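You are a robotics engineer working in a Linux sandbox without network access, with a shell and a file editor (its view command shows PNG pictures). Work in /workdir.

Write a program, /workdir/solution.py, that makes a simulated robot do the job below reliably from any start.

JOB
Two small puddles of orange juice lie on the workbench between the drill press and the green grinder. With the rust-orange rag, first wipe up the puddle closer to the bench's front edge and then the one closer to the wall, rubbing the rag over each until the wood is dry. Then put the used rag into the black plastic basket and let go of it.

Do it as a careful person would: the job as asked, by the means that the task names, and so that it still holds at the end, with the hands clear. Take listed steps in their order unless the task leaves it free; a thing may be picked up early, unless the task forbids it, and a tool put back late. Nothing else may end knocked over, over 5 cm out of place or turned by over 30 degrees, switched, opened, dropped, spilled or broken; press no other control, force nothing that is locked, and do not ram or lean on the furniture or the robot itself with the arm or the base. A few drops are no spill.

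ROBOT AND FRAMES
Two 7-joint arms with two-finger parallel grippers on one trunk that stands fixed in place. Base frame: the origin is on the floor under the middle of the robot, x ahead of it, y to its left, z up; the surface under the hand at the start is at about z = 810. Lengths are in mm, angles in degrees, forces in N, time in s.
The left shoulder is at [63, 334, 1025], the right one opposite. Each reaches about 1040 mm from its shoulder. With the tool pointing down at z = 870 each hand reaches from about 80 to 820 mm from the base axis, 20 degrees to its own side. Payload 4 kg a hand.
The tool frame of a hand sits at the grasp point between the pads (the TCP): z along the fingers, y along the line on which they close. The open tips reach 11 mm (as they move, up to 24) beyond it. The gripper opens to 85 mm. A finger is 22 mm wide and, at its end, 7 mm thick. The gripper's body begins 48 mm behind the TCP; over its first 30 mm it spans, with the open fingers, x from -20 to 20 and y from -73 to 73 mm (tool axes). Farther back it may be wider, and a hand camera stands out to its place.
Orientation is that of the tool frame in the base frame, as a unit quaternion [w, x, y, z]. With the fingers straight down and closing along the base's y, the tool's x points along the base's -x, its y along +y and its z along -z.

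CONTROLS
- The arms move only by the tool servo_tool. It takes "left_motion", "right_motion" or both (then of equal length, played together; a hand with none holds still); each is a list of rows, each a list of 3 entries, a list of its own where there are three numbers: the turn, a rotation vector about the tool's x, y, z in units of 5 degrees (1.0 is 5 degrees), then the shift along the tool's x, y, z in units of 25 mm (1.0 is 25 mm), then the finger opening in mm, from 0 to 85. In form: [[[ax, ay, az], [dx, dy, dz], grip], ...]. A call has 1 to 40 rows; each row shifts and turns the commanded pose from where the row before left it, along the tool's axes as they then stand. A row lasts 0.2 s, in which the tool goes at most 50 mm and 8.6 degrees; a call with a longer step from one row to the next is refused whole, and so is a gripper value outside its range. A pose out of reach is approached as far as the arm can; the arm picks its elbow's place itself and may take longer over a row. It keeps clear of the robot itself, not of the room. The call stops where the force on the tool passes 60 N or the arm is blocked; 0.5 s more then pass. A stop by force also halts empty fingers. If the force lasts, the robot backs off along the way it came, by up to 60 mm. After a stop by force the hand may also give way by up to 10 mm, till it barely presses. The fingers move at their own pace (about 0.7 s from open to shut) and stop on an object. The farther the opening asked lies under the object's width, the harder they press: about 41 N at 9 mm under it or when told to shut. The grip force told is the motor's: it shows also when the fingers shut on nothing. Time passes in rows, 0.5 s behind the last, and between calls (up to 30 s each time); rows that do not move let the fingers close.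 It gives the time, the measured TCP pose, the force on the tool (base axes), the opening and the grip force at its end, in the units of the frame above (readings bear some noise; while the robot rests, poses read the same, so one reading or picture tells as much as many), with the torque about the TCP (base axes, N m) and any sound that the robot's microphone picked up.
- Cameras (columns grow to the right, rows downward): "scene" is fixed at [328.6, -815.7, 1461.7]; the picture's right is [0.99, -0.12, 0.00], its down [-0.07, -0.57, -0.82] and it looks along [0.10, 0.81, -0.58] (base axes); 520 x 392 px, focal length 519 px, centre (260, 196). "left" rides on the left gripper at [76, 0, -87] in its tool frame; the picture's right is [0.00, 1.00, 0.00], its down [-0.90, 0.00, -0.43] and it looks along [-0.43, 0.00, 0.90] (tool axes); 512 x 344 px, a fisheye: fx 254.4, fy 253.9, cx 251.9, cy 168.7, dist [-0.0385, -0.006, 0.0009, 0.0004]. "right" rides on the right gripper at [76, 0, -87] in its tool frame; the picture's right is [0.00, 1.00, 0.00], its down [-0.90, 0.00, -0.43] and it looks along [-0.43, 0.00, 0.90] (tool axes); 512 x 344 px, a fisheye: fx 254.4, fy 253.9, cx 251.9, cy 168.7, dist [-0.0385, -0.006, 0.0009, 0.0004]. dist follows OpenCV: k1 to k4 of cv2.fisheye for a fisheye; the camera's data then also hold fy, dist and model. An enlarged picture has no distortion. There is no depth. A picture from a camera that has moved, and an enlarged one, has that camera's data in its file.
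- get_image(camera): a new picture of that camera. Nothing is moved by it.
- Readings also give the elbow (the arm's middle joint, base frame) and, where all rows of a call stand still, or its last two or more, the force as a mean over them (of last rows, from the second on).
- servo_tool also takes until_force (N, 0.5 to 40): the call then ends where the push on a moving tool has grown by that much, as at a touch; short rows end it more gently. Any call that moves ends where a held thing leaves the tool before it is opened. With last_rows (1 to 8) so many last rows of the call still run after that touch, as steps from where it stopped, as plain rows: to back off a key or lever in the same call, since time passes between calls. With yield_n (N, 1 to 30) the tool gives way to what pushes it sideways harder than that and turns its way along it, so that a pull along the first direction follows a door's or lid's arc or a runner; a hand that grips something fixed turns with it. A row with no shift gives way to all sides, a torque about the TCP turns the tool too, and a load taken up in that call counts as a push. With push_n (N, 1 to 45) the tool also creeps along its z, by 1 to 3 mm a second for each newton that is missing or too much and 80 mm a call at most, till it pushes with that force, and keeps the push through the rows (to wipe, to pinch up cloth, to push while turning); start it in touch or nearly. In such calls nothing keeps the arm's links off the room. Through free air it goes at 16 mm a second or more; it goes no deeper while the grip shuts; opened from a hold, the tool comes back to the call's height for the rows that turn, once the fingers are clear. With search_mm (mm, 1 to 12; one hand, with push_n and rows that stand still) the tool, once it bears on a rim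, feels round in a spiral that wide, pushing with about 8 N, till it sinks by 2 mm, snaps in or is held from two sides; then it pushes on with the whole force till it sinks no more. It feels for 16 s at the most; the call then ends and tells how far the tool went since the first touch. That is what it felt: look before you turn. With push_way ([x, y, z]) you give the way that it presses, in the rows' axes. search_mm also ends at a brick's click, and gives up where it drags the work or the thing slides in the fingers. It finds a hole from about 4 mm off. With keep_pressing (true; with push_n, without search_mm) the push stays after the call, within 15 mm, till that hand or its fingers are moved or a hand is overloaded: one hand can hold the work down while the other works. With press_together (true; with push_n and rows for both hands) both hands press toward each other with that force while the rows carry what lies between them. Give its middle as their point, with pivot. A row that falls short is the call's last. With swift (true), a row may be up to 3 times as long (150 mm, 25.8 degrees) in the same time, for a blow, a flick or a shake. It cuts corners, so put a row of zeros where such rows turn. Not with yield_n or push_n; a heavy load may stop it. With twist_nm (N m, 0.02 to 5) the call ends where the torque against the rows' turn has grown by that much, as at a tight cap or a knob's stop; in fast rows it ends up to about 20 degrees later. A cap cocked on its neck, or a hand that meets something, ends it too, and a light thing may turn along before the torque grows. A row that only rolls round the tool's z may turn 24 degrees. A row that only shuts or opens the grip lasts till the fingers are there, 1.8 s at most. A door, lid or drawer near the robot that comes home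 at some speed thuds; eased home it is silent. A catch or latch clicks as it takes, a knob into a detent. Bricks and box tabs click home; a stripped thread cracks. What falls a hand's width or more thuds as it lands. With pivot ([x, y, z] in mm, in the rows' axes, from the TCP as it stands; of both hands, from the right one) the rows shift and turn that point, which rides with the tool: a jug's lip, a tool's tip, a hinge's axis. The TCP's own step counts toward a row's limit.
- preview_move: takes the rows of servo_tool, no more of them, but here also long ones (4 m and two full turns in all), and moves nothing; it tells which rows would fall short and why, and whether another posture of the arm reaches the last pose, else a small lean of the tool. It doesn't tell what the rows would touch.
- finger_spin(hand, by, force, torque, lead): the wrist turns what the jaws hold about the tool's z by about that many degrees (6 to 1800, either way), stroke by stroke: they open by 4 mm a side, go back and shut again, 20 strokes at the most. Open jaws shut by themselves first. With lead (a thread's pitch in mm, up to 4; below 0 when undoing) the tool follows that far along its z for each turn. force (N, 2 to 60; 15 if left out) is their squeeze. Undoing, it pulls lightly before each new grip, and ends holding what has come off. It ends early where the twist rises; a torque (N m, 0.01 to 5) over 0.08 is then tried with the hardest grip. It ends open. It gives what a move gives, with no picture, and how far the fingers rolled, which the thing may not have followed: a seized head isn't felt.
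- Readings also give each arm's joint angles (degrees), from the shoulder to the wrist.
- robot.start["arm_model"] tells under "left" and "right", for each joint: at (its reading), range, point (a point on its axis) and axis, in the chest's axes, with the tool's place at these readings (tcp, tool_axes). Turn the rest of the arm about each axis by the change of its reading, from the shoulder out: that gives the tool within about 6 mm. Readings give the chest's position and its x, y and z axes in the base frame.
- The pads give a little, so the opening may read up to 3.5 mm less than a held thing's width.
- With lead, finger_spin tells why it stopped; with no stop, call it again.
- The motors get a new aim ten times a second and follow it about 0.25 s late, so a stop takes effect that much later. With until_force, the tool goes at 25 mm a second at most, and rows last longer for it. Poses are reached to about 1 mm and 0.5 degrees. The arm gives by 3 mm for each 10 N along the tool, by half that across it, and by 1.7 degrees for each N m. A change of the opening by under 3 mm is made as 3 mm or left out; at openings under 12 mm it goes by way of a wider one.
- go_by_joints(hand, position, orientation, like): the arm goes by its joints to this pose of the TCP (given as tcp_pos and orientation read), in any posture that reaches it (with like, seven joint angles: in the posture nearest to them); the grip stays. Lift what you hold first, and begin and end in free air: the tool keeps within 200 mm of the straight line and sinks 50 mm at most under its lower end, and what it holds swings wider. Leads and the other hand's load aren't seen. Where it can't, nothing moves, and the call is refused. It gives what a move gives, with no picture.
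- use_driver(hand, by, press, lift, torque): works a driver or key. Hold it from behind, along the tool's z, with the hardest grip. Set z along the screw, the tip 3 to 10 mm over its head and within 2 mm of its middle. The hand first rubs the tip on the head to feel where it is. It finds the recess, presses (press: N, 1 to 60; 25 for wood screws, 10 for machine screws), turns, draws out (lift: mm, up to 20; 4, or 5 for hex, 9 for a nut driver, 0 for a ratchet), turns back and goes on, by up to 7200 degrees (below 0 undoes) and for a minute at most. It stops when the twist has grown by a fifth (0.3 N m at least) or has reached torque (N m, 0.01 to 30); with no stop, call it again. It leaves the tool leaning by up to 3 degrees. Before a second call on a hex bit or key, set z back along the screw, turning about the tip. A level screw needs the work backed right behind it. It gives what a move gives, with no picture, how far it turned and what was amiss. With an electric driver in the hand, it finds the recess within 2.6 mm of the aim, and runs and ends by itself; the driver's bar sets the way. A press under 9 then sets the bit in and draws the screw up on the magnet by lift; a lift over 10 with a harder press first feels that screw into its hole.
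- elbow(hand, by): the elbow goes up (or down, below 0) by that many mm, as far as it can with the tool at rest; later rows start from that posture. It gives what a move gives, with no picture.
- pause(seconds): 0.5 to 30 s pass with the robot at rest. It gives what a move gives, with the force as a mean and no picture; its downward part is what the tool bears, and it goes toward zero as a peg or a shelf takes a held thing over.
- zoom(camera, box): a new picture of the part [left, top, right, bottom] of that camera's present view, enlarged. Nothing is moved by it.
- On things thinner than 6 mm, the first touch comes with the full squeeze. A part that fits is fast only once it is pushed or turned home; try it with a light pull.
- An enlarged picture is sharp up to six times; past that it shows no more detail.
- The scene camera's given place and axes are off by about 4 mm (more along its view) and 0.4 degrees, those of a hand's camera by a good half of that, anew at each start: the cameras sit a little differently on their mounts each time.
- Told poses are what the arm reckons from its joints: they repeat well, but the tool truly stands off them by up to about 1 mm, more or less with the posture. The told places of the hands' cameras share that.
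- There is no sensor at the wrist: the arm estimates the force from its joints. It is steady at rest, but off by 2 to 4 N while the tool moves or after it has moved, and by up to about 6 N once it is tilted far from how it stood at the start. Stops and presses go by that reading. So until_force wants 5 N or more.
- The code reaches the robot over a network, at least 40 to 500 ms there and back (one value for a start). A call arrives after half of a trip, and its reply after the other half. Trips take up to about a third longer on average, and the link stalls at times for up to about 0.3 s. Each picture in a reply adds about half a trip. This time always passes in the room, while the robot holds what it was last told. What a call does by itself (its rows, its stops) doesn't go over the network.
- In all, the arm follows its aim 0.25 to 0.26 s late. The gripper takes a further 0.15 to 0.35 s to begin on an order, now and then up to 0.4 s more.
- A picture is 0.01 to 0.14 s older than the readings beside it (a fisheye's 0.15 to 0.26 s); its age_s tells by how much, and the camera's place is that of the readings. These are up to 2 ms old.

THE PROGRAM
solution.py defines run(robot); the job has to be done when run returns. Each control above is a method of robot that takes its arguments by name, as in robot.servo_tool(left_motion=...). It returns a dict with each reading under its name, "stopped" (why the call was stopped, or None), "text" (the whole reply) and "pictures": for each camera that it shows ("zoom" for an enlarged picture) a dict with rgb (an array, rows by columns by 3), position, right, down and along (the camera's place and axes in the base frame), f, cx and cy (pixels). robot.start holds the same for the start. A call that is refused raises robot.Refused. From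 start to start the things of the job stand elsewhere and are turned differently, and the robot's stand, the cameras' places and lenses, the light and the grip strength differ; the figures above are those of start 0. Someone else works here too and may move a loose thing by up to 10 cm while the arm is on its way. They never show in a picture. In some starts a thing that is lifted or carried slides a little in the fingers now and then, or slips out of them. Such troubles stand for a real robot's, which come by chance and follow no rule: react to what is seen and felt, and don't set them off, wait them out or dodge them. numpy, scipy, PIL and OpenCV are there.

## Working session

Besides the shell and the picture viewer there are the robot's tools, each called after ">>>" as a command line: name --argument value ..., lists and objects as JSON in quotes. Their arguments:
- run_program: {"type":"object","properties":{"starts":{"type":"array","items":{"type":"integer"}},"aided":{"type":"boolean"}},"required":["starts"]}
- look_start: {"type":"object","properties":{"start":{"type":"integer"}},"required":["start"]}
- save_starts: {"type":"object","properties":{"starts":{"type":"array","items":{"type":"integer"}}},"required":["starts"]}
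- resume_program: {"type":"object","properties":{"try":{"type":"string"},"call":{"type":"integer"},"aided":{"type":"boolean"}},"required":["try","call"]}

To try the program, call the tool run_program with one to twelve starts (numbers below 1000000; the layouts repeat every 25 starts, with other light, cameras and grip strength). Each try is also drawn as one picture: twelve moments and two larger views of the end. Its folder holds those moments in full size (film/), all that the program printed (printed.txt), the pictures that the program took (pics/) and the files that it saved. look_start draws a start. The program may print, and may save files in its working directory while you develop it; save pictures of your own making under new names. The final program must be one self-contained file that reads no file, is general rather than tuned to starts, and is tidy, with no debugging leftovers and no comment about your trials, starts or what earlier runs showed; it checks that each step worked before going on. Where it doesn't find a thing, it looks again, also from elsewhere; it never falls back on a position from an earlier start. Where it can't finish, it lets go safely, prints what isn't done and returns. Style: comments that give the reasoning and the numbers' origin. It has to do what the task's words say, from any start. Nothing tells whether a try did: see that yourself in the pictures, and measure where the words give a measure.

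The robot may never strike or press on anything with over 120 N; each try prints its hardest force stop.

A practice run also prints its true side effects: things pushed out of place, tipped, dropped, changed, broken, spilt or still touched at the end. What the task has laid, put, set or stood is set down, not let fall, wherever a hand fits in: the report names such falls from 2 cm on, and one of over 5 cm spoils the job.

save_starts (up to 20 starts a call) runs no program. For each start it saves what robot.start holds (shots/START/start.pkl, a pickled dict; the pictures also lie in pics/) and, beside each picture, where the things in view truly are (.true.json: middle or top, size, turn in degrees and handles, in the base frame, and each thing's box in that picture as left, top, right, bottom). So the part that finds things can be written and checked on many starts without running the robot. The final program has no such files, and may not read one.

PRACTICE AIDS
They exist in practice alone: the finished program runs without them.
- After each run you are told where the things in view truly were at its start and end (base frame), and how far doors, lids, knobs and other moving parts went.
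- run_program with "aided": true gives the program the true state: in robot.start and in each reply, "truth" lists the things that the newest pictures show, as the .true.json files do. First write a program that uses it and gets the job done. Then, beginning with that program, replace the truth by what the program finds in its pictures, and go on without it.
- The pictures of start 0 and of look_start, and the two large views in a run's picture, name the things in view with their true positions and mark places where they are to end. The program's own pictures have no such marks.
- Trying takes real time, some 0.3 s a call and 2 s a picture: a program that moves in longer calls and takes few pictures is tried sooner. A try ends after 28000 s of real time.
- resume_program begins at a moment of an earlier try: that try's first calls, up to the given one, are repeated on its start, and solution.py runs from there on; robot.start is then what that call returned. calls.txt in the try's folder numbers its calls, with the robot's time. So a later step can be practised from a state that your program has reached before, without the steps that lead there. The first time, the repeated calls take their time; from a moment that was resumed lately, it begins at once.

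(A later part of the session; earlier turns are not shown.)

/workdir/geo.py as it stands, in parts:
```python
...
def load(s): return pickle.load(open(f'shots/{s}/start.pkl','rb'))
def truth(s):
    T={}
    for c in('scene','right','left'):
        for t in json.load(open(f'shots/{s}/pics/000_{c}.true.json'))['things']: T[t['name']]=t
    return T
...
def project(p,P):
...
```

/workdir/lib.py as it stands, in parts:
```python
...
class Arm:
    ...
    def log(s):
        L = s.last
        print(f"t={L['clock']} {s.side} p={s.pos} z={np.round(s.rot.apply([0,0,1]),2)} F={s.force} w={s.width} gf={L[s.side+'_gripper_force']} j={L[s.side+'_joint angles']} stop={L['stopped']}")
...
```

View /workdir/view/a.png

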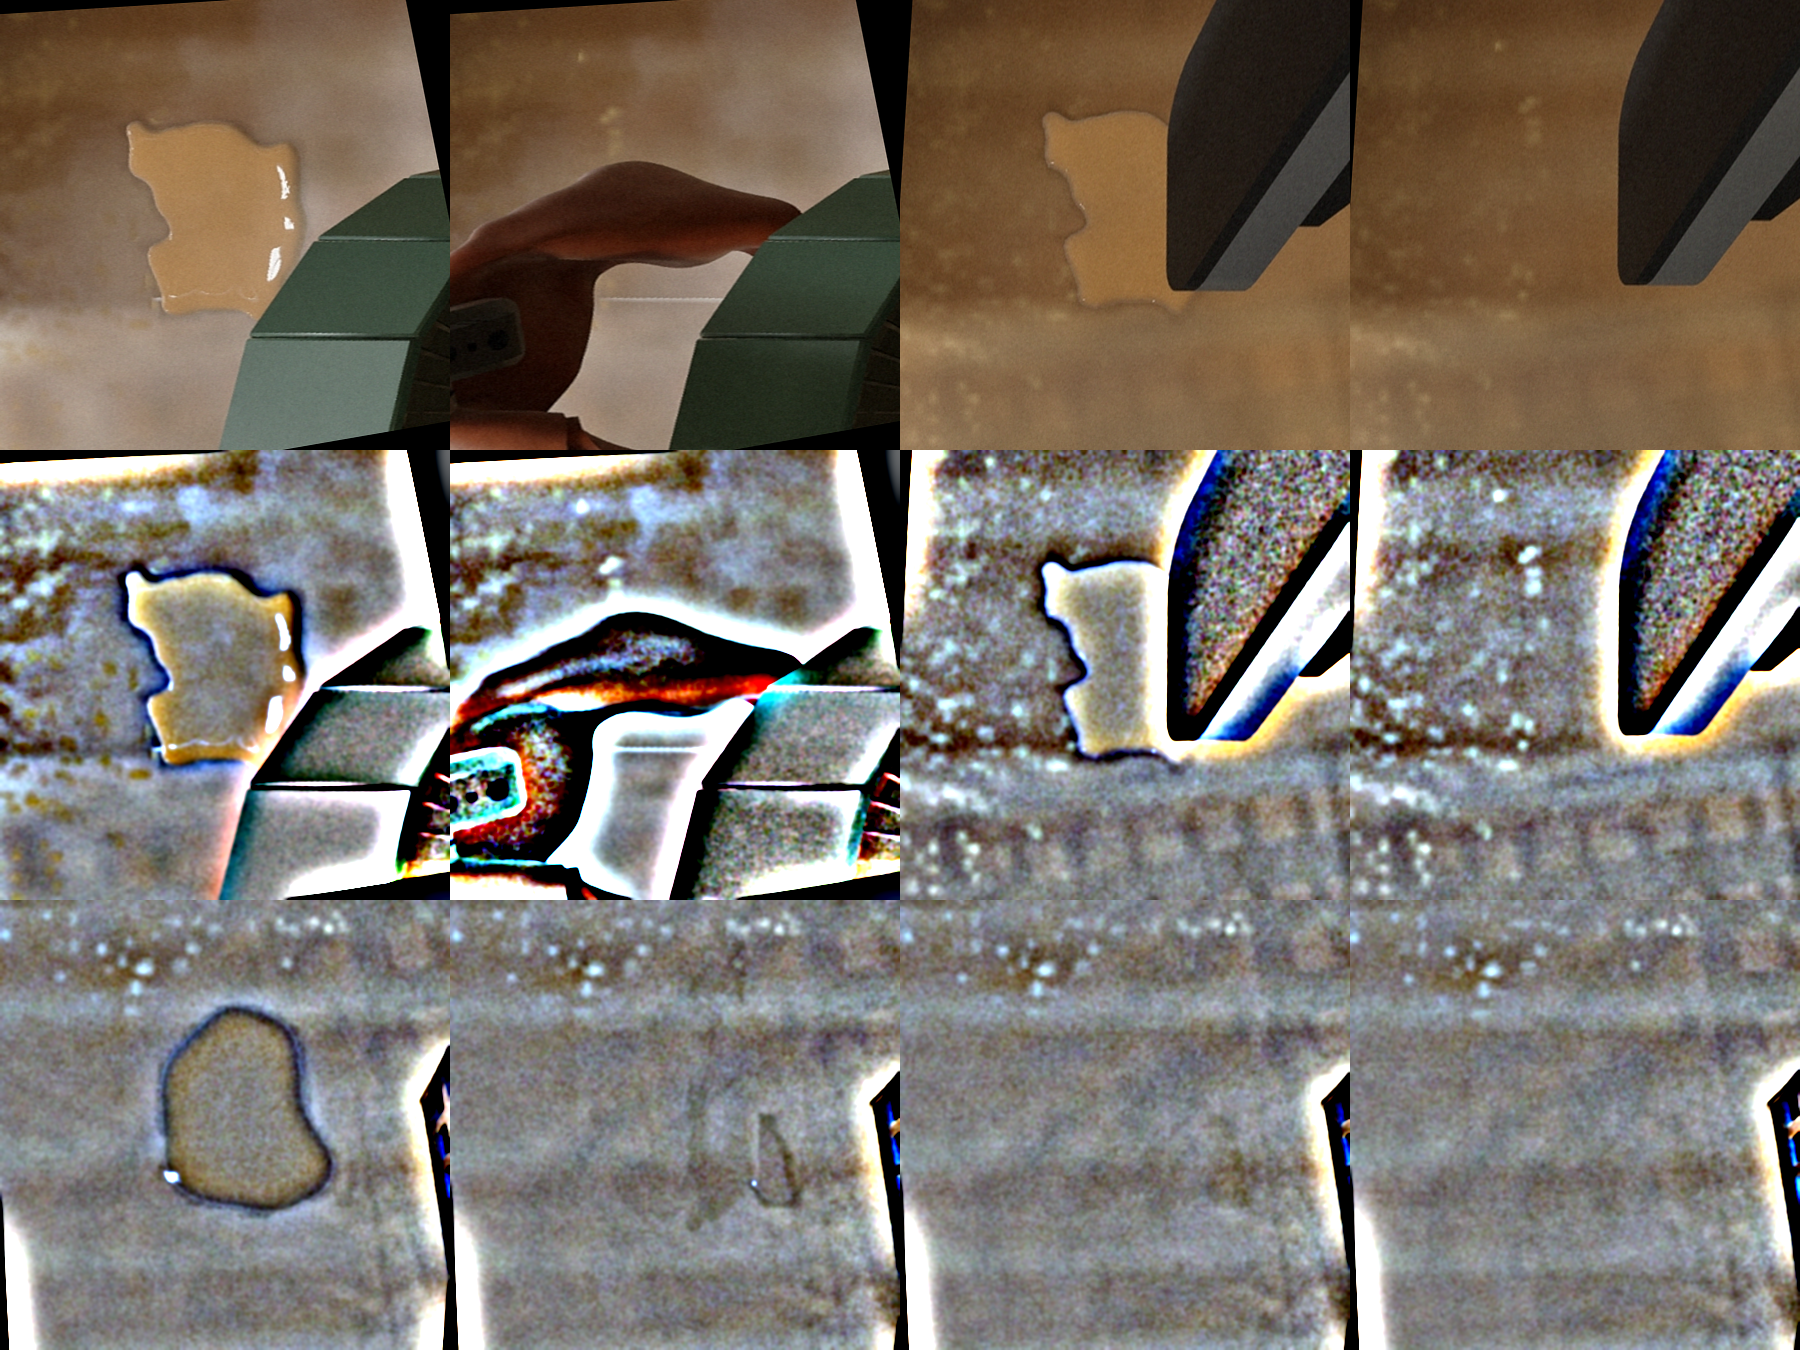

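```bash
cd /workdir; python3 - <<'E'
from geo import *
for s in range(0,25):
    d=load(s); T=truth(s); off=np.array(T['shop rag']['centre'])-[770,-52,811]
    out=f'{s:2d} '
    for c in('scene','right','left'):
        p=d['pictures'][c]
        def col(P):
            uv=project(p,np.array(P)+off); 
            if not(3<uv[0]<p['rgb'].shape[1]-3 and 3<uv[1]<p['rgb'].shape[0]-3): return '   -    '
            v=p['rgb'][int(uv[1])-2:int(uv[1])+3,int(uv[0])-2:int(uv[0])+3].reshape(-1,3).mean(0)+4
            return '%3d %4.2f %4.2f'%(v[1],np.log(v[0]/v[1]),np.log(v[1]/v[2]))
        out+=f"| f{p['f']:.0f} W[{col([450,60,810])}] D[{col([530,200,845])}] R[{col([760,-30 if c=='left' else -70,812])}] "
    print(out)
print({k:v for k,v in load(7)['pictures']['left'].items() if k!='rgb'})
E
```

```text
 0 | f519 W[169 0.11 0.10] D[113 -0.01 -0.03] R[ 83 0.44 0.24] | f254 W[174 0.08 0.12] D[103 -0.05 -0.04] R[ 88 0.41 0.25] | f254 W[125 0.23 0.27] D[ 73 -0.01 -0.01] R[ 66 0.50 0.31] 
 1 | f454 W[168 0.15 0.17] D[122 -0.02 -0.02] R[ 82 0.52 0.38] | f254 W[191 0.09 0.13] D[119 -0.05 -0.03] R[ 98 0.42 0.27] | f254 W[154 0.20 0.25] D[ 95 -0.03 -0.03] R[ 86 0.48 0.30] 
 2 | f538 W[181 0.13 0.17] D[137 -0.01 -0.00] R[ 86 0.55 0.43] | f254 W[186 0.12 0.18] D[114 -0.03 -0.02] R[105 0.35 0.20] | f254 W[153 0.17 0.27] D[ 94 -0.06 -0.01] R[ 91 0.39 0.25] 
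 3 | f449 W[183 0.10 0.10] D[138 -0.01 0.00] R[ 83 0.46 0.31] | f254 W[185 0.16 0.21] D[117 0.02 0.03] R[101 0.44 0.29] | f254 W[138 0.18 0.29] D[ 83 -0.03 0.01] R[ 78 0.44 0.31] 
 4 | f469 W[179 0.11 0.11] D[138 0.01 -0.00] R[ 82 0.52 0.36] | f254 W[196 0.13 0.12] D[124 0.02 0.00] R[101 0.47 0.31] | f254 W[159 0.20 0.24] D[101 -0.00 0.00] R[ 87 0.48 0.31] 
 5 | f447 W[153 0.13 0.15] D[119 -0.01 -0.00] R[ 72 0.51 0.34] | f254 W[179 0.18 0.20] D[112 0.03 0.01] R[ 94 0.48 0.29] | f254 W[156 0.22 0.27] D[ 96 -0.01 0.00] R[ 85 0.48 0.31] 
 6 | f538 W[182 0.11 0.12] D[135 -0.01 -0.01] R[ 85 0.55 0.42] | f254 W[179 0.14 0.20] D[109 -0.01 0.00] R[ 93 0.48 0.35] | f254 W[159 0.21 0.29] D[ 93 -0.00 0.01] R[ 89 0.49 0.34] 
 7 | f441 W[166 0.12 0.14] D[123 -0.02 0.01] R[ 73 0.56 0.42] | f254 W[142 0.18 0.21] D[ 90 0.00 0.01] R[ 78 0.47 0.29] | f254 W[141 0.19 0.29] D[ 85 -0.04 0.01] R[ 89 0.39 0.24] 
 8 | f461 W[191 0.09 0.13] D[145 -0.03 -0.01] R[ 88 0.51 0.40] | f254 W[202 0.13 0.15] D[127 -0.01 -0.01] R[111 0.42 0.26] | f254 W[168 0.16 0.24] D[103 -0.05 -0.02] R[ 96 0.42 0.27] 
 9 | f461 W[141 0.18 0.19] D[ 93 -0.01 0.00] R[ 62 0.60 0.48] | f254 W[179 0.11 0.17] D[104 -0.04 -0.01] R[ 90 0.43 0.28] | f254 W[132 0.22 0.27] D[ 78 -0.03 -0.00] R[ 76 0.47 0.30] 
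10 | f538 W[176 0.11 0.13] D[146 -0.02 -0.02] R[ 79 0.49 0.34] | f254 W[187 0.12 0.14] D[118 -0.01 -0.03] R[101 0.42 0.25] | f254 W[174 0.19 0.22] D[108 -0.02 -0.04] R[ 97 0.45 0.25] 
11 | f449 W[190 0.12 0.16] D[140 -0.05 -0.02] R[ 93 0.48 0.33] | f254 W[159 0.17 0.21] D[ 92 0.02 0.03] R[ 83 0.50 0.32] | f254 W[133 0.22 0.28] D[ 76 -0.01 -0.00] R[ 69 0.50 0.33] 
12 | f475 W[163 0.17 0.15] D[129 0.04 -0.00] R[ 74 0.59 0.43] | f254 W[161 0.19 0.23] D[ 97 0.03 0.05] R[ 86 0.51 0.35] | f254 W[140 0.20 0.28] D[ 85 -0.04 -0.00] R[ 76 0.45 0.28] 
13 | f538 W[171 0.11 0.16] D[132 -0.01 0.02] R[ 80 0.47 0.34] | f254 W[186 0.13 0.20] D[113 -0.02 0.01] R[100 0.42 0.30] | f254 W[140 0.23 0.28] D[ 83 -0.01 -0.02] R[ 77 0.49 0.31] 
14 | f538 W[144 0.15 0.13] D[105 -0.01 -0.04] R[ 64 0.56 0.39] | f254 W[179 0.13 0.16] D[107 -0.03 -0.03] R[ 97 0.41 0.23] | f254 W[162 0.20 0.26] D[ 92 -0.05 -0.03] R[ 89 0.43 0.25] 
15 | f501 W[160 0.14 0.16] D[ 96 -0.03 -0.04] R[ 90 0.42 0.23] | f254 W[182 0.17 0.17] D[108 0.03 -0.01] R[ 96 0.50 0.30] | f254 W[154 0.21 0.24] D[ 90 -0.03 -0.04] R[ 80 0.50 0.30] 
16 | f471 W[186 0.09 0.10] D[148 -0.01 -0.02] R[ 81 0.48 0.30] | f254 W[179 0.14 0.18] D[110 0.01 0.00] R[ 95 0.45 0.27] | f254 W[151 0.20 0.27] D[ 94 -0.02 0.00] R[ 88 0.44 0.27] 
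17 | f480 W[156 0.14 0.16] D[114 -0.01 -0.01] R[ 84 0.46 0.27] | f254 W[258 -0.00 0.00] D[193 -0.01 -0.03] R[162 0.42 0.25] | f254 W[150 0.23 0.29] D[ 88 0.00 0.02] R[ 84 0.49 0.32] 
18 | f443 W[171 0.10 0.11] D[130 -0.02 -0.02] R[ 80 0.50 0.34] | f254 W[165 0.17 0.20] D[ 96 0.06 0.07] R[ 26 0.33 0.38] | f254 W[151 0.21 0.23] D[ 97 0.01 0.02] R[ 80 0.53 0.38] 
19 | f467 W[167 0.11 0.16] D[126 -0.02 0.00] R[ 73 0.55 0.45] | f254 W[167 0.17 0.23] D[102 0.01 0.02] R[ 90 0.46 0.28] | f254 W[165 0.20 0.27] D[104 -0.02 0.01] R[ 84 0.48 0.33] 
20 | f475 W[178 0.13 0.12] D[115 -0.01 -0.04] R[ 88 0.46 0.25] | f254 W[153 0.17 0.20] D[ 91 -0.01 -0.04] R[ 81 0.47 0.26] | f254 W[141 0.21 0.28] D[ 80 -0.04 -0.03] R[ 75 0.45 0.27] 
21 | f441 W[178 0.13 0.17] D[136 -0.01 0.01] R[ 82 0.53 0.40] | f254 W[181 0.12 0.18] D[106 -0.02 0.02] R[100 0.41 0.28] | f254 W[183 0.17 0.26] D[111 -0.06 -0.02] R[102 0.43 0.30] 
22 | f538 W[165 0.10 0.13] D[132 -0.02 -0.00] R[ 72 0.52 0.38] | f254 W[179 0.16 0.20] D[114 -0.01 0.01] R[ 96 0.45 0.30] | f254 W[129 0.22 0.28] D[ 81 -0.03 -0.01] R[ 70 0.47 0.35] 
23 | f468 W[190 0.09 0.10] D[144 -0.02 -0.02] R[ 93 0.43 0.27] | f254 W[161 0.17 0.21] D[ 99 -0.02 0.01] R[ 80 0.49 0.35] | f254 W[127 0.23 0.28] D[ 77 -0.00 0.00] R[ 65 0.53 0.37] 
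24 | f498 W[143 0.13 0.12] D[ 24 0.11 0.16] R[ 79 0.53 0.36] | f254 W[175 0.13 0.16] D[107 0.01 0.00] R[ 88 0.49 0.32] | f254 W[146 0.22 0.28] D[ 87 -0.02 -0.00] R[ 75 0.52 0.37] 
{'position': array([ 357.4,  155.3, 1178.6]), 'right': array([ 0.0014,  1.    , -0.0017]), 'down': array([ 9.035e-01, -5.000e-04,  4.286e-01]), 'along': array([ 0.4286, -0.002 , -0.9035]), 'f': 254.4, 'cx': 251.9, 'cy': 168.7, 'fy': 253.9, 'dist': array([-0.0385, -0.006 ,  0.0009,  0.0004]), 'model': 'fisheye', 'age_s': 0.182}
```

```bash
cd /workdir; python3 - <<'E'
from geo import *
ims=[]
for s in range(12,25):
    for c in('right','left'):
        im=cv2.resize(load(s)['pictures'][c]['rgb'],None,fx=.55,fy=.55,interpolation=cv2.INTER_AREA); cv2.putText(im,f'{s}{c[0]}',(3,15),0,.5,(255,255,0),1); ims.append(im)
ims+=[ims[0]*0]*4
cv2.imwrite('view/a.png',np.vstack([np.hstack(ims[i*6:i*6+6]) for i in range(5)])[:,:,::-1])
E
```

```text
(no output)
```

View /workdir/view/a.png

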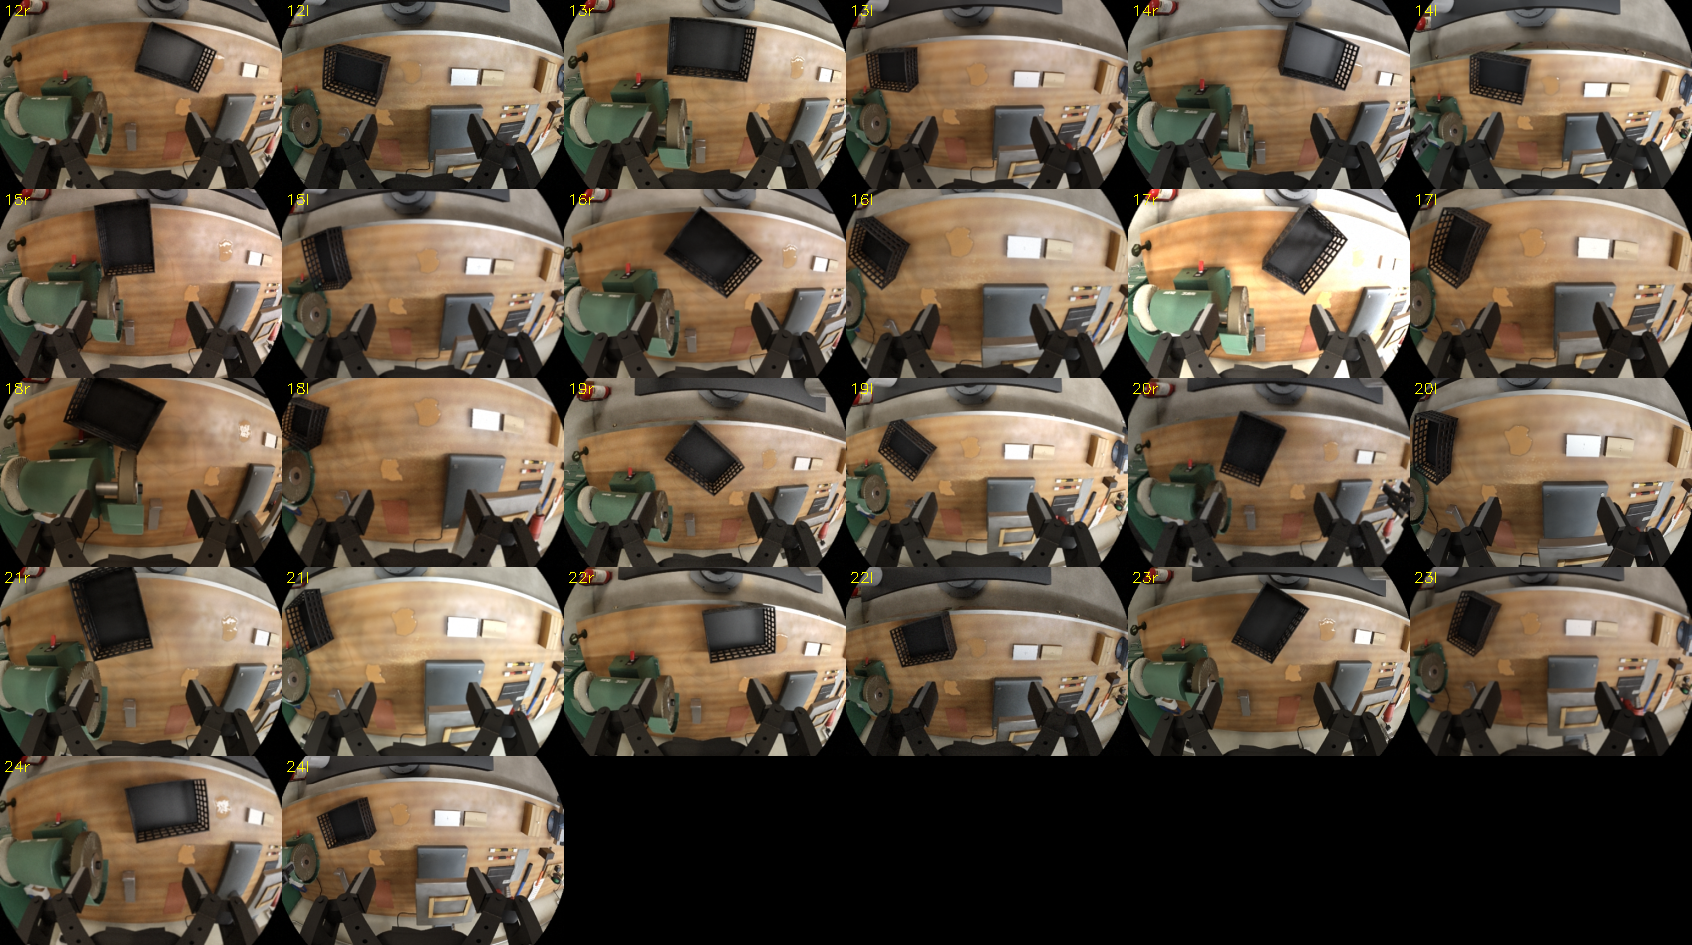

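```bash
cd /workdir; mkdir -p src; cat > src/a_head.py <<'E'
"""Wipe up two juice puddles with the rag, front one first, then put the rag into the basket.

The right hand does the work. The left hand only carries a camera: the rag fills the right
camera's view. Lengths are in mm, angles in degrees, forces in N, places in the base frame.
"""
import itertools

import cv2
import numpy as np
from scipy import ndimage
from scipy.spatial.transform import Rotation

BENCH = 810.0                       # height of the bench top, as the job gives it
BASKET = np.array([200.0, 140.0])   # outer length and width of the basket, measured
RIM = BENCH + 90.0                  # its rim


class Unfinished(Exception):
    """A step could not be done; the text says which."""

E
cat > src/b_see.py <<'E'

# ------------------------------------------------------------------ pictures

class Grid:
    """Cells on the bench plane; rows run along x, columns along y."""

    def __init__(self, low, high, cell):
        self.low, self.cell = np.array(low, float), cell
        self.x, self.y = np.meshgrid(np.arange(low[0], high[0], cell),
                                     np.arange(low[1], high[1], cell), indexing="ij")

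    @classmethod
    def around(cls, middle, half, cell):
        return cls(np.array(middle[:2]) - half, np.array(middle[:2]) + half, cell)

    def points(self, z):
        return np.stack([self.x, self.y, np.full_like(self.x, z)], -1)

    def places(self, mask):
        return np.stack([self.x[mask], self.y[mask]], -1)

    def disc(self, across):
        size = int(round(across / self.cell / 2)) * 2 + 1
        return cv2.getStructuringElement(cv2.MORPH_ELLIPSE, (size, size))

    def morph(self, mask, operation, across):
        return cv2.morphologyEx(mask.astype(np.uint8), operation, self.disc(across)) > 0


def project(picture, points):
    """Pixel coordinates of points, and their direction as angles (rad) right and down of the axis."""
    offset = np.asarray(points, float) - picture["position"]
    x, y, z = offset @ picture["right"], offset @ picture["down"], offset @ picture["along"]
    across = np.hypot(x, y) + 1e-9
    angle = np.arctan2(across, z)
    if picture.get("model") == "fisheye":
        scale = angle * np.polyval([*picture["dist"][::-1], 1.0], angle ** 2) / across
    else:
        scale = 1 / np.maximum(z, 1.0)
    return (picture["cx"] + picture["f"] * scale * x,
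            picture["cy"] + picture.get("fy", picture["f"]) * scale * y,
            angle * x / across, angle * y / across)


def sample(picture, points):
    """The picture's colours at these points, and which of the points it can show at all."""
    u, v, right, down = project(picture, points)
    height, width = picture["rgb"].shape[:2]
    shown = (u > 1) & (u < width - 2) & (v > 1) & (v < height - 2)
    if picture["camera"] != "scene":
        # The lens's circle ends at 1 rad. The open fingers fill the lower corners, from
        # 0.08 rad down and 0.29 rad aside, and the palm all below 0.52 rad.
        shown &= np.hypot(right, down) < 1.0
        shown &= (down < 0.08) | ((np.abs(right) < 0.29) & (down < 0.52))
    colours = cv2.remap(picture["rgb"].astype(np.float32), u.astype(np.float32), v.astype(np.float32),
                        cv2.INTER_LINEAR, borderMode=cv2.BORDER_REPLICATE)
    return colours, shown


def classify(picture, grid, z):
    """Masks of the kinds of surface that the picture shows at the grid's cells at height z.

    Ratios of the colour channels hardly change with the light. Measured log(R/G), log(G/B):
    wood 0.1..0.35, 0.1..0.6; rag 0.35..0.6, 0.2..0.5; steel and black plastic within 0.07 of zero.
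    """
    colours, shown = sample(picture, grid.points(z))
    red, green, blue = np.moveaxis(colours + 4, -1, 0)
    warm, yellow = np.log(red / green), np.log(green / blue)
    shown &= green < 250
    # Wood lies along warm = 0.04 + 0.6 yellow whatever its sheen; the rag 0.2 or more above that.
    rust = warm - 0.6 * yellow
    woody = shown & (warm > 0.08) & (yellow > 0.09) & (rust < 0.17) & (green > 45)
    level = np.median(green[woody]) if woody.any() else 128.0
    grey = (np.abs(warm) < 0.08) & (np.abs(yellow) < 0.09)
    leafy = shown & (warm < -0.13) & (yellow > 0) & (green > 25)
    return {"wood": woody & (green > 0.4 * level),
            "rag": shown & (rust > 0.18) & (warm > 0.28) & (warm < 1.0) & (yellow > 0.1) & (green > 20),
            "green": leafy,
            "steel": shown & grey & (green > 0.25 * level) & (green < 1.15 * level),
            "black": shown & ~leafy & ((green < 0.35 * level) & (warm < 0.3) | grey & (green < 0.75 * level))}


def footprint(pictures, grid, kind, heights, holes=0):
    """Votes for each cell that an upright thing of this kind stands on it (+) or bare wood lies there (-).

    A picture lays a thing's top onto the bench too far out, so a cell counts only where the
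    picture shows the thing both at its foot's and at its top's height.
    """
    votes = np.zeros(grid.x.shape, np.float32)
    for picture in pictures:
        solid, bare = True, False
        for z in heights:
            kinds = classify(picture, grid, z)
            here = grid.morph(kinds[kind], cv2.MORPH_CLOSE, holes)
            solid, bare = solid & here, bare | (kinds["wood"] & ~here)
        votes += solid.astype(np.float32) - bare
    return votes


def best_match(votes, grid, template):
    """Score (1 = one picture agrees all over) and place of the template's middle where it fits best."""
    scores = cv2.filter2D(votes, -1, template.astype(np.float32), borderType=cv2.BORDER_CONSTANT)
    best = np.unravel_index(np.argmax(scores), scores.shape)
    return scores[best] / np.abs(template).sum(), np.array([grid.x[best], grid.y[best]])


def find_corner(pictures, kind, height, side, size):
    """The front corner of a machine's foot that faces the free wood between the machines, or None.

    The foot reaches from that corner toward the wall and to the given side (1 left, -1 right).
    """
    grid = Grid((300, -600), (900, 550), 4)
    local = Grid.around((0, 0), size + 2, 4)
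    x, y = local.x + 2, (local.y + 2) * side
    inside = (x > 0) & (y > 0)
    band = (x > -40) & (y > -40) & (np.minimum(x, y) < 40)
    template = np.where(inside, 1.0, -1.0) * band
    score, corner = best_match(footprint(pictures, grid, kind, (BENCH + 3, BENCH + height)), grid, template)
    return (score, corner)


def basket_template(grid, yaw):
    local = Grid.around((0, 0), 150 + grid.cell / 2, grid.cell)
    offsets = (local.points(0)[..., :2] + grid.cell / 2) @ turn(yaw)
    outside = (np.abs(offsets) - BASKET / 2).max(-1)
    # The outline tells the place; the floor has only a small say, to tell a basket from an edge.
    return np.where(outside < -18, 0.15, np.clip(-outside / grid.cell * 2, -1, 1) * (outside < 18))


def turn(yaw):
    c, s = np.cos(np.radians(yaw)), np.sin(np.radians(yaw))
    return np.array([[c, -s], [s, c]])


def find_basket(pictures):
    """The basket's middle and the direction of its length, or None."""
    def search(grid, yaws):
        votes = footprint(pictures, grid, "black", (BENCH + 3, RIM - 2), holes=26)
        return max(((*best_match(votes, grid, basket_template(grid, yaw)), yaw) for yaw in yaws),
                   key=lambda match: match[0])

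    _, middle, yaw = search(Grid((150, -600), (900, 350), 6), range(0, 180, 8))
    score, middle, yaw = search(Grid.around(middle, 200, 2), range(yaw - 8, yaw + 9, 2))
    return score, middle, yaw
E
cat > t_see.py <<'E'
import sys,time
exec(open('src/a_head.py').read()+open('src/b_see.py').read())
from geo import load,truth
for s in map(int,sys.argv[1:]):
    d=load(s); T=truth(s); off=np.array(T['shop rag']['centre'][:2])-[770,-52]
    P=[dict(p,camera=c) for c,p in d['pictures'].items()]
    t=time.time()
    a=find_corner(P,'steel',30,1,160); g=find_corner(P,'green',60,-1,120); b=find_basket(P)
    B=T['plastic basket']
    print(s,'drill %.2f'%a[0],a[1]-off,'grinder %.2f'%g[0],g[1]-off,'basket %.2f'%b[0],b[1]-B['centre'][:2],(b[2]-B['yaw']+90)%180-90,'%.1fs'%(time.time()-t))
E
python3 t_see.py $(seq 0 24)
```

```text
0 drill 1.76 [496. 132.] grinder 1.18 [492. 292.] basket 2.20 [-4.  0.] 1.0 0.1s
1 drill 1.88 [498. 132.] grinder 1.35 [498. 304.] basket 1.52 [-2.  0.] 1.0 0.1s
2 drill 1.53 [480. 130.] grinder 1.05 [ 380. -238.] basket 1.82 [-3. -3.] -1.0 0.1s
3 drill 1.51 [504. 128.] grinder 1.22 [ 420. -376.] basket 2.18 [ 1. -2.] 0.0 0.1s
4 drill 1.47 [496. 128.] grinder 1.30 [488. 292.] basket 2.16 [-3. -2.] 3.0 0.1s
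5 drill 1.63 [502. 128.] grinder 1.20 [490. 312.] basket 1.81 [-2.  1.] 1.0 0.1s
6 drill 1.52 [496. 134.] grinder 1.34 [ 348. -118.] basket 1.67 [-4. -1.] -1.0 0.1s
7 drill 1.41 [500. 128.] grinder 1.15 [ 416. -336.] basket 2.07 [-3.  3.] 1.0 0.1s
8 drill 1.64 [490. 130.] grinder 1.07 [490. 370.] basket 1.90 [-5. -1.] 1.0 0.1s
9 drill 1.86 [494. 130.] grinder 1.19 [494. 358.] basket 1.33 [-4. -2.] 1.0 0.1s
10 drill 1.81 [494. 132.] grinder 1.22 [498. 284.] basket 1.92 [ 0. -2.] 1.0 0.1s
11 drill 1.75 [498. 126.] grinder 1.20 [494. 298.] basket 1.81 [ 0. -3.] -1.0 0.1s
12 drill 1.69 [494. 132.] grinder 1.19 [490. 284.] basket 2.14 [-1. -4.] -2.0 0.1s
13 drill 1.58 [502. 130.] grinder 1.29 [ 398. -378.] basket 2.10 [-1.  2.] 0.0 0.1s
14 drill 1.51 [496. 136.] grinder 1.18 [ 400. -312.] basket 1.89 [-3.  1.] 0.0 0.1s
15 drill 1.79 [498. 130.] grinder 1.24 [498. 298.] basket 2.08 [-3. -2.] 0.0 0.1s
16 drill 1.51 [498. 132.] grinder 1.18 [498. 288.] basket 2.03 [-2.  0.] 0.0 0.1s
17 drill 1.50 [498. 126.] grinder 1.03 [ 418. -386.] basket 1.56 [ 0. -6.] 0.0 0.1s
18 drill 1.49 [496. 124.] grinder 1.18 [492. 312.] basket 1.32 [-4.  1.] -1.0 0.1s
19 drill 1.51 [490. 128.] grinder 1.16 [666. -24.] basket 2.04 [-1.  2.] 1.0 0.1s
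20 drill 1.71 [502. 130.] grinder 1.20 [494. 282.] basket 1.94 [ 2. -3.] -1.0 0.1s
21 drill 1.81 [498. 130.] grinder 1.26 [498. 310.] basket 1.54 [-4.  2.] 0.0 0.1s
22 drill 1.39 [486. 112.] grinder 1.11 [486. 300.] basket 2.19 [-4. -2.] 1.0 0.1s
23 drill 1.56 [500. 128.] grinder 1.19 [496. 284.] basket 2.10 [-2. -1.] 1.0 0.1s
24 drill 1.68 [496. 132.] grinder 1.04 [ 420. -332.] basket 2.20 [2. 1.] -1.0 0.1s
```

```bash
cd /workdir; cat > t_v.py <<'E'
exec(open('src/a_head.py').read()+open('src/b_see.py').read())
from geo import load,truth
rows=[]
for kind,hs in(('steel',(813,840)),('green',(813,870)),('green',(970,)),('green',(930,1010))):
  ims=[]
  for s in (0,2,6,17,18,22):
    d=load(s); T=truth(s); off=np.array(T['shop rag']['centre'][:2])-[770,-52]
    P=[dict(p,camera=c) for c,p in d['pictures'].items()]
    g=Grid(off+(250,-700),off+(950,450),4)
    v=footprint(P,g,kind,hs)
    im=cv2.cvtColor(np.uint8(128+v*42),cv2.COLOR_GRAY2BGR)
    for p in((492,135),(414,-385),(490,-325),(490,-470)): cv2.circle(im,(int((p[1]+700)/4),int((p[0]-250)/4)),2,(0,0,255),-1)
    ims.append(im)
  rows.append(np.hstack(ims))
cv2.imwrite('view/a.png',np.vstack(rows))
E
python3 t_v.py
```

```text
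(no output)
```

View /workdir/view/a.png

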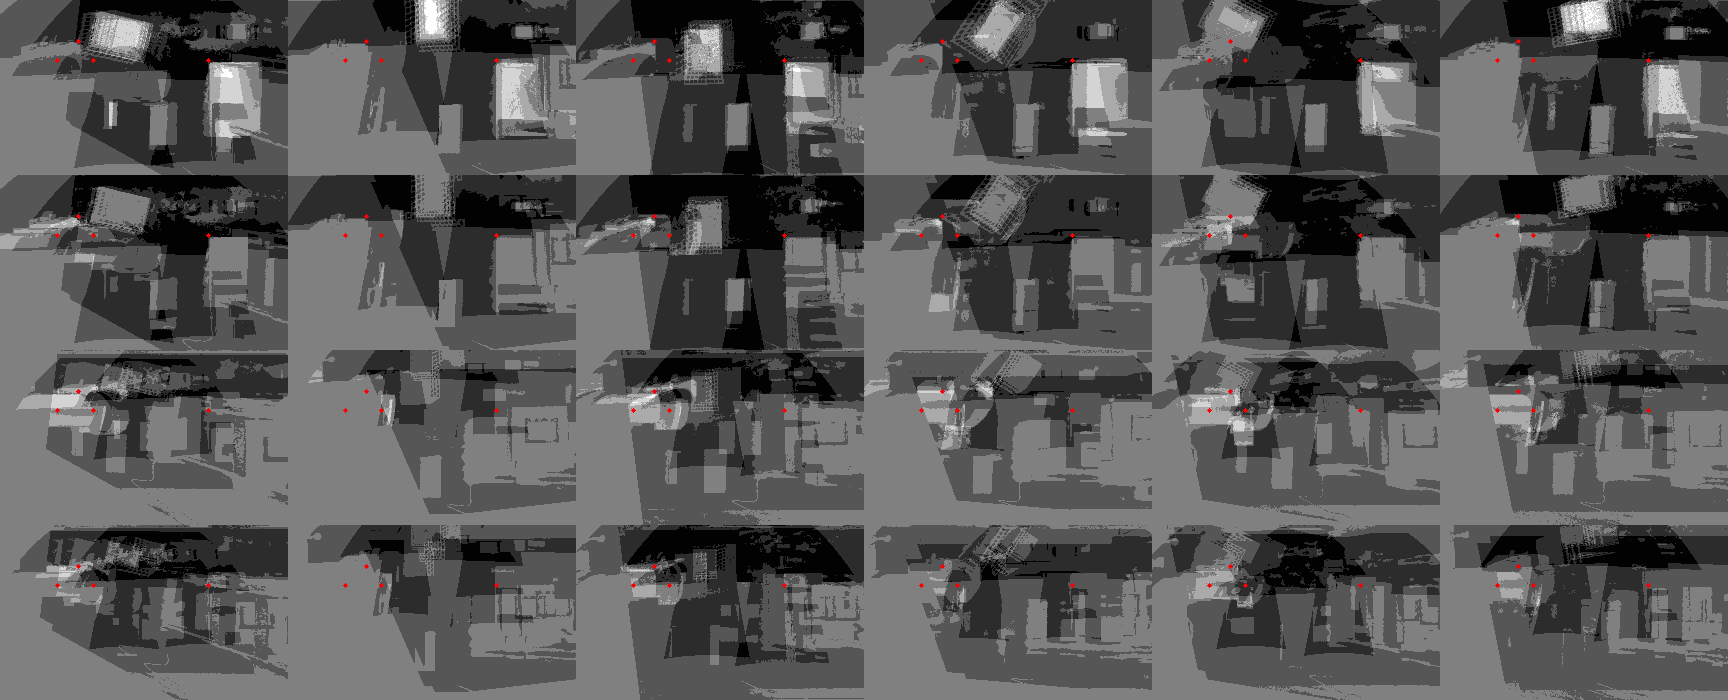

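```bash
cd /workdir; cat > src/c_move.py <<'E'

# ------------------------------------------------------------------ poses and motion
# A pose is [x, y, z, yaw, lean_x, lean_y]: the TCP, the way the camera's side of the hand faces,
# and how far the fingers lean from straight down toward +x and +y. Blending two such poses keeps
# the wrist's roll continuous, so it never takes the short way through its stop.

def rotation(poses):
    poses = np.asarray(poses, float)
    zero = np.zeros_like(poses[..., 0])
    lean = Rotation.from_rotvec(np.stack([poses[..., 5], -poses[..., 4], zero], -1), degrees=True)
    yaw = Rotation.from_rotvec(np.stack([zero, zero, poses[..., 3]], -1), degrees=True)
    return lean * yaw * Rotation.from_euler("x", 180, degrees=True)


def camera_pose(place, yaw, lean):
    """The pose that puts the hand's camera, at [76, 0, -87] in the tool frame, at this place."""
    pose = np.array([*place, yaw, *lean], float)
    pose[:3] -= rotation(pose).apply([76, 0, -87])
    return pose


def raised(pose, z):
    return np.array([pose[0], pose[1], z, *pose[3:]])


class Arm:
    """One arm, moved along straight lines between poses."""

    def __init__(self, robot, side, lowest_yaw):
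        self.robot, self.side, self.lowest_yaw = robot, side, lowest_yaw
        self.reading = robot.start
        self.opening = 85.0

    @property
    def width(self):
        return self.reading[self.side + "_gripper_width"]

    @property
    def pose(self):
        tool = Rotation.from_quat(np.roll(self.reading[self.side + "_orientation"], -1))
        fingers = tool.apply([0, 0, 1])
        lean = fingers[:2] / (np.hypot(*fingers[:2]) + 1e-9) * np.degrees(np.arccos(np.clip(-fingers[2], -1, 1)))
        x, y, _ = (tool * rotation([0, 0, 0, 0, *lean]).inv() * Rotation.identity()).apply([1, 0, 0])
        upright = Rotation.from_rotvec([lean[1], -lean[0], 0], degrees=True).inv() * tool
        x, y, _ = upright.apply([1, 0, 0])
        yaw = (np.degrees(np.arctan2(y, x)) - self.lowest_yaw) % 360 + self.lowest_yaw
        return np.array([*self.reading[self.side + "_tcp_pos"], yaw, *lean])

    def rows(self, poses, speed):
        """Rows of 0.2 s through the poses, at this speed (mm/s) and 8 degrees a row at most."""
        rows, here = [], self.pose
        for goal in poses:
            span = goal - here
            count = int(max(np.linalg.norm(span[:3]) / (0.2 * speed),
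                            (abs(span[3]) + np.hypot(*span[4:])) / 8)) + 1
            for there in np.linspace(here, goal, count + 1)[1:]:
                back = rotation(here).inv()
                rows.append([((back * rotation(there)).as_rotvec(degrees=True) / 5).tolist(),
                             (back.apply(there[:3] - here[:3]) / 25).tolist(), self.opening])
                here = there
        return rows

    def play(self, rows, **options):
        """Runs the rows, 40 a call, and returns why they were stopped, or None."""
        for first in range(0, len(rows), 40):
            self.reading = self.robot.servo_tool(**{self.side + "_motion": rows[first:first + 40]}, **options)
            if self.reading["stopped"]:
                break
        return self.reading["stopped"]

    def move(self, *poses, speed=150, **options):
        return self.play(self.rows(poses, speed), **options)
E
cat > t_l.py <<'E'
exec(''.join(open(f'src/{n}.py').read() for n in('a_head','b_see','c_move')))
pts=[(368+a,70+b,810) for a in(-75,75) for b in(-75,75)]+[(548+a,-47+b,810) for a in(-75,75) for b in(-75,75)]+[(240,-50,900),(230,-450,900),(450,-450,900),(860,-52,810)]
pts=np.array(pts,float)
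res=[]
for cam in((170,320,1200),(200,320,1220)):
  for yaw in(180,190,200,480,450):
    best=[]
    for lx in range(0,45,5):
      for ly in range(-45,1,5):
        p=camera_pose(cam,yaw,(lx,ly)); R=rotation(p)
        pic=dict(position=np.array(cam,float),right=R.apply([0,1,0]),down=R.apply([-.9025,0,-.4307]),along=R.apply([-.4307,0,.9025]),f=254,cx=252,cy=169)
        _,_,r,d=project(pic,pts)
        m=np.minimum(np.minimum(1-np.hypot(r,d),d+.66),np.maximum(.08-d,np.minimum(.29-abs(r),.52-d)))
        best.append((round(m[:11].min(),2),round(m[11],2),lx,ly,round(np.hypot(r,d)[:8].max(),2),np.round(p[:3]).tolist()))
    print(cam,yaw,sorted(best)[::-1][:3])
E
python3 t_l.py
```

```text
(170, 320, 1200) 180 [(np.float64(0.15), np.float64(0.25), 15, -35, np.float64(0.46), [265.0, 277.0, 1150.0]), (np.float64(0.14), np.float64(0.26), 15, -40, np.float64(0.5), [264.0, 271.0, 1154.0]), (np.float64(0.12), np.float64(0.21), 10, -35, np.float64(0.38), [259.0, 274.0, 1142.0])]
(170, 320, 1200) 190 [(np.float64(0.1), np.float64(0.17), 10, -40, np.float64(0.38), [258.0, 279.0, 1138.0]), (np.float64(0.09), np.float64(0.14), 5, -40, np.float64(0.31), [252.0, 276.0, 1131.0]), (np.float64(0.09), np.float64(0.07), 0, -45, np.float64(0.31), [245.0, 268.0, 1129.0])]
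(170, 320, 1200) 200 [(np.float64(0.07), np.float64(0.07), 5, -45, np.float64(0.29), [249.0, 279.0, 1126.0]), (np.float64(0.05), np.float64(0.11), 10, -45, np.float64(0.36), [256.0, 282.0, 1133.0]), (np.float64(0.04), np.float64(0.06), 10, -40, np.float64(0.37), [256.0, 288.0, 1129.0])]
(170, 320, 1200) 480 [(np.float64(0.08), np.float64(0.02), 5, -40, np.float64(0.68), [213.0, 215.0, 1179.0]), (np.float64(0.08), np.float64(-0.01), 0, -45, np.float64(0.77), [208.0, 212.0, 1185.0]), (np.float64(0.05), np.float64(0.11), 15, -35, np.float64(0.61), [223.0, 220.0, 1178.0])]
(170, 320, 1200) 450 [(np.float64(0.16), np.float64(0.32), 20, -25, np.float64(0.54), [193.0, 215.0, 1158.0]), (np.float64(0.11), np.float64(0.29), 15, -25, np.float64(0.59), [188.0, 215.0, 1156.0]), (np.float64(0.11), np.float64(0.28), 25, -20, np.float64(0.44), [200.0, 220.0, 1151.0])]
(200, 320, 1220) 180 [(np.float64(0.15), np.float64(0.25), 10, -40, np.float64(0.5), [289.0, 269.0, 1167.0]), (np.float64(0.14), np.float64(0.25), 10, -35, np.float64(0.46), [289.0, 274.0, 1162.0]), (np.float64(0.12), np.float64(0.21), 10, -45, np.float64(0.55), [289.0, 264.0, 1172.0])]
(200, 320, 1220) 190 [(np.float64(0.09), np.float64(0.16), 5, -40, np.float64(0.38), [282.0, 276.0, 1151.0]), (np.float64(0.09), np.float64(0.13), 10, -35, np.float64(0.44), [289.0, 285.0, 1155.0]), (np.float64(0.09), np.float64(0.11), 0, -40, np.float64(0.31), [275.0, 274.0, 1145.0])]
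(200, 320, 1220) 200 [(np.float64(0.08), np.float64(0.09), 5, -45, np.float64(0.36), [279.0, 279.0, 1146.0]), (np.float64(0.06), np.float64(0.05), 0, -45, np.float64(0.3), [271.0, 277.0, 1140.0]), (np.float64(0.05), np.float64(-0.02), 5, -35, np.float64(0.38), [279.0, 293.0, 1140.0])]
(200, 320, 1220) 480 [(np.float64(0.08), np.float64(-0.02), 0, -40, np.float64(0.7), [238.0, 214.0, 1196.0]), (np.float64(0.05), np.float64(0.08), 10, -35, np.float64(0.62), [248.0, 218.0, 1194.0]), (np.float64(0.03), np.float64(0.06), 5, -40, np.float64(0.68), [243.0, 215.0, 1199.0])]
(200, 320, 1220) 450 [(np.float64(0.15), np.float64(0.3), 15, -25, np.float64(0.55), [218.0, 215.0, 1176.0]), (np.float64(0.1), np.float64(0.33), 20, -25, np.float64(0.53), [223.0, 215.0, 1178.0]), (np.float64(0.1), np.float64(0.26), 20, -20, np.float64(0.46), [225.0, 219.0, 1169.0])]
```

```bash
cd /workdir; python3 - <<'E'
s=open('src/c_move.py').read()
s=s.replace("        x, y, _ = (tool * rotation([0, 0, 0, 0, *lean]).inv() * Rotation.identity()).apply([1, 0, 0])\n","")
open('src/c_move.py','w').write(s)
E
cat > e6.py <<'E'

import pickle
def snap(robot, camera):
    return dict(robot.get_image(camera=camera)["pictures"][camera], camera=camera)

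def close_up(robot, view, middle, half):
    corners = [[middle[0] + a, middle[1] + b, BENCH] for a in (-half, half) for b in (-half, half)]
    u, v, _, _ = project(view, corners)
    h, w = view["rgb"].shape[:2]
    box = [max(0, int(u.min())), max(0, int(v.min())), min(w, int(u.max()) + 1), min(h, int(v.max()) + 1)]
    return dict(robot.zoom(camera=view["camera"], box=box)["pictures"]["zoom"], camera=view["camera"])

def run(robot):
    R, L = Arm(robot, 'right', -140), Arm(robot, 'left', 100)
    P = [dict(p, camera=c) for c, p in robot.start['pictures'].items()]
    _, c = find_corner(P, 'steel', 30, 1, 160)
    print(L.move(camera_pose([*(c + (-326, 190)), 1200], 180, (15, -35))), L.pose.round(), L.reading['left_joint angles'])
    print(R.move(camera_pose([*(c + (-286, -200)), 1230], 180, (17, 0))), R.pose.round(), R.reading['right_joint angles'])
    out = dict(views=[], tiles=[])
    for cam in ('left', 'right', 'scene'):
        v = snap(robot, cam); out['views'].append(v)
        if cam == 'scene': break
        for x in (-120, 80, 280):
            for y in (-100, -300):
                out['tiles'].append(close_up(robot, v, c + (x, y), 115))
    pickle.dump(out, open('survey.pkl', 'wb'))
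E
cat src/a_head.py src/b_see.py src/c_move.py e6.py > solution.py
```

```text
(no output)
```

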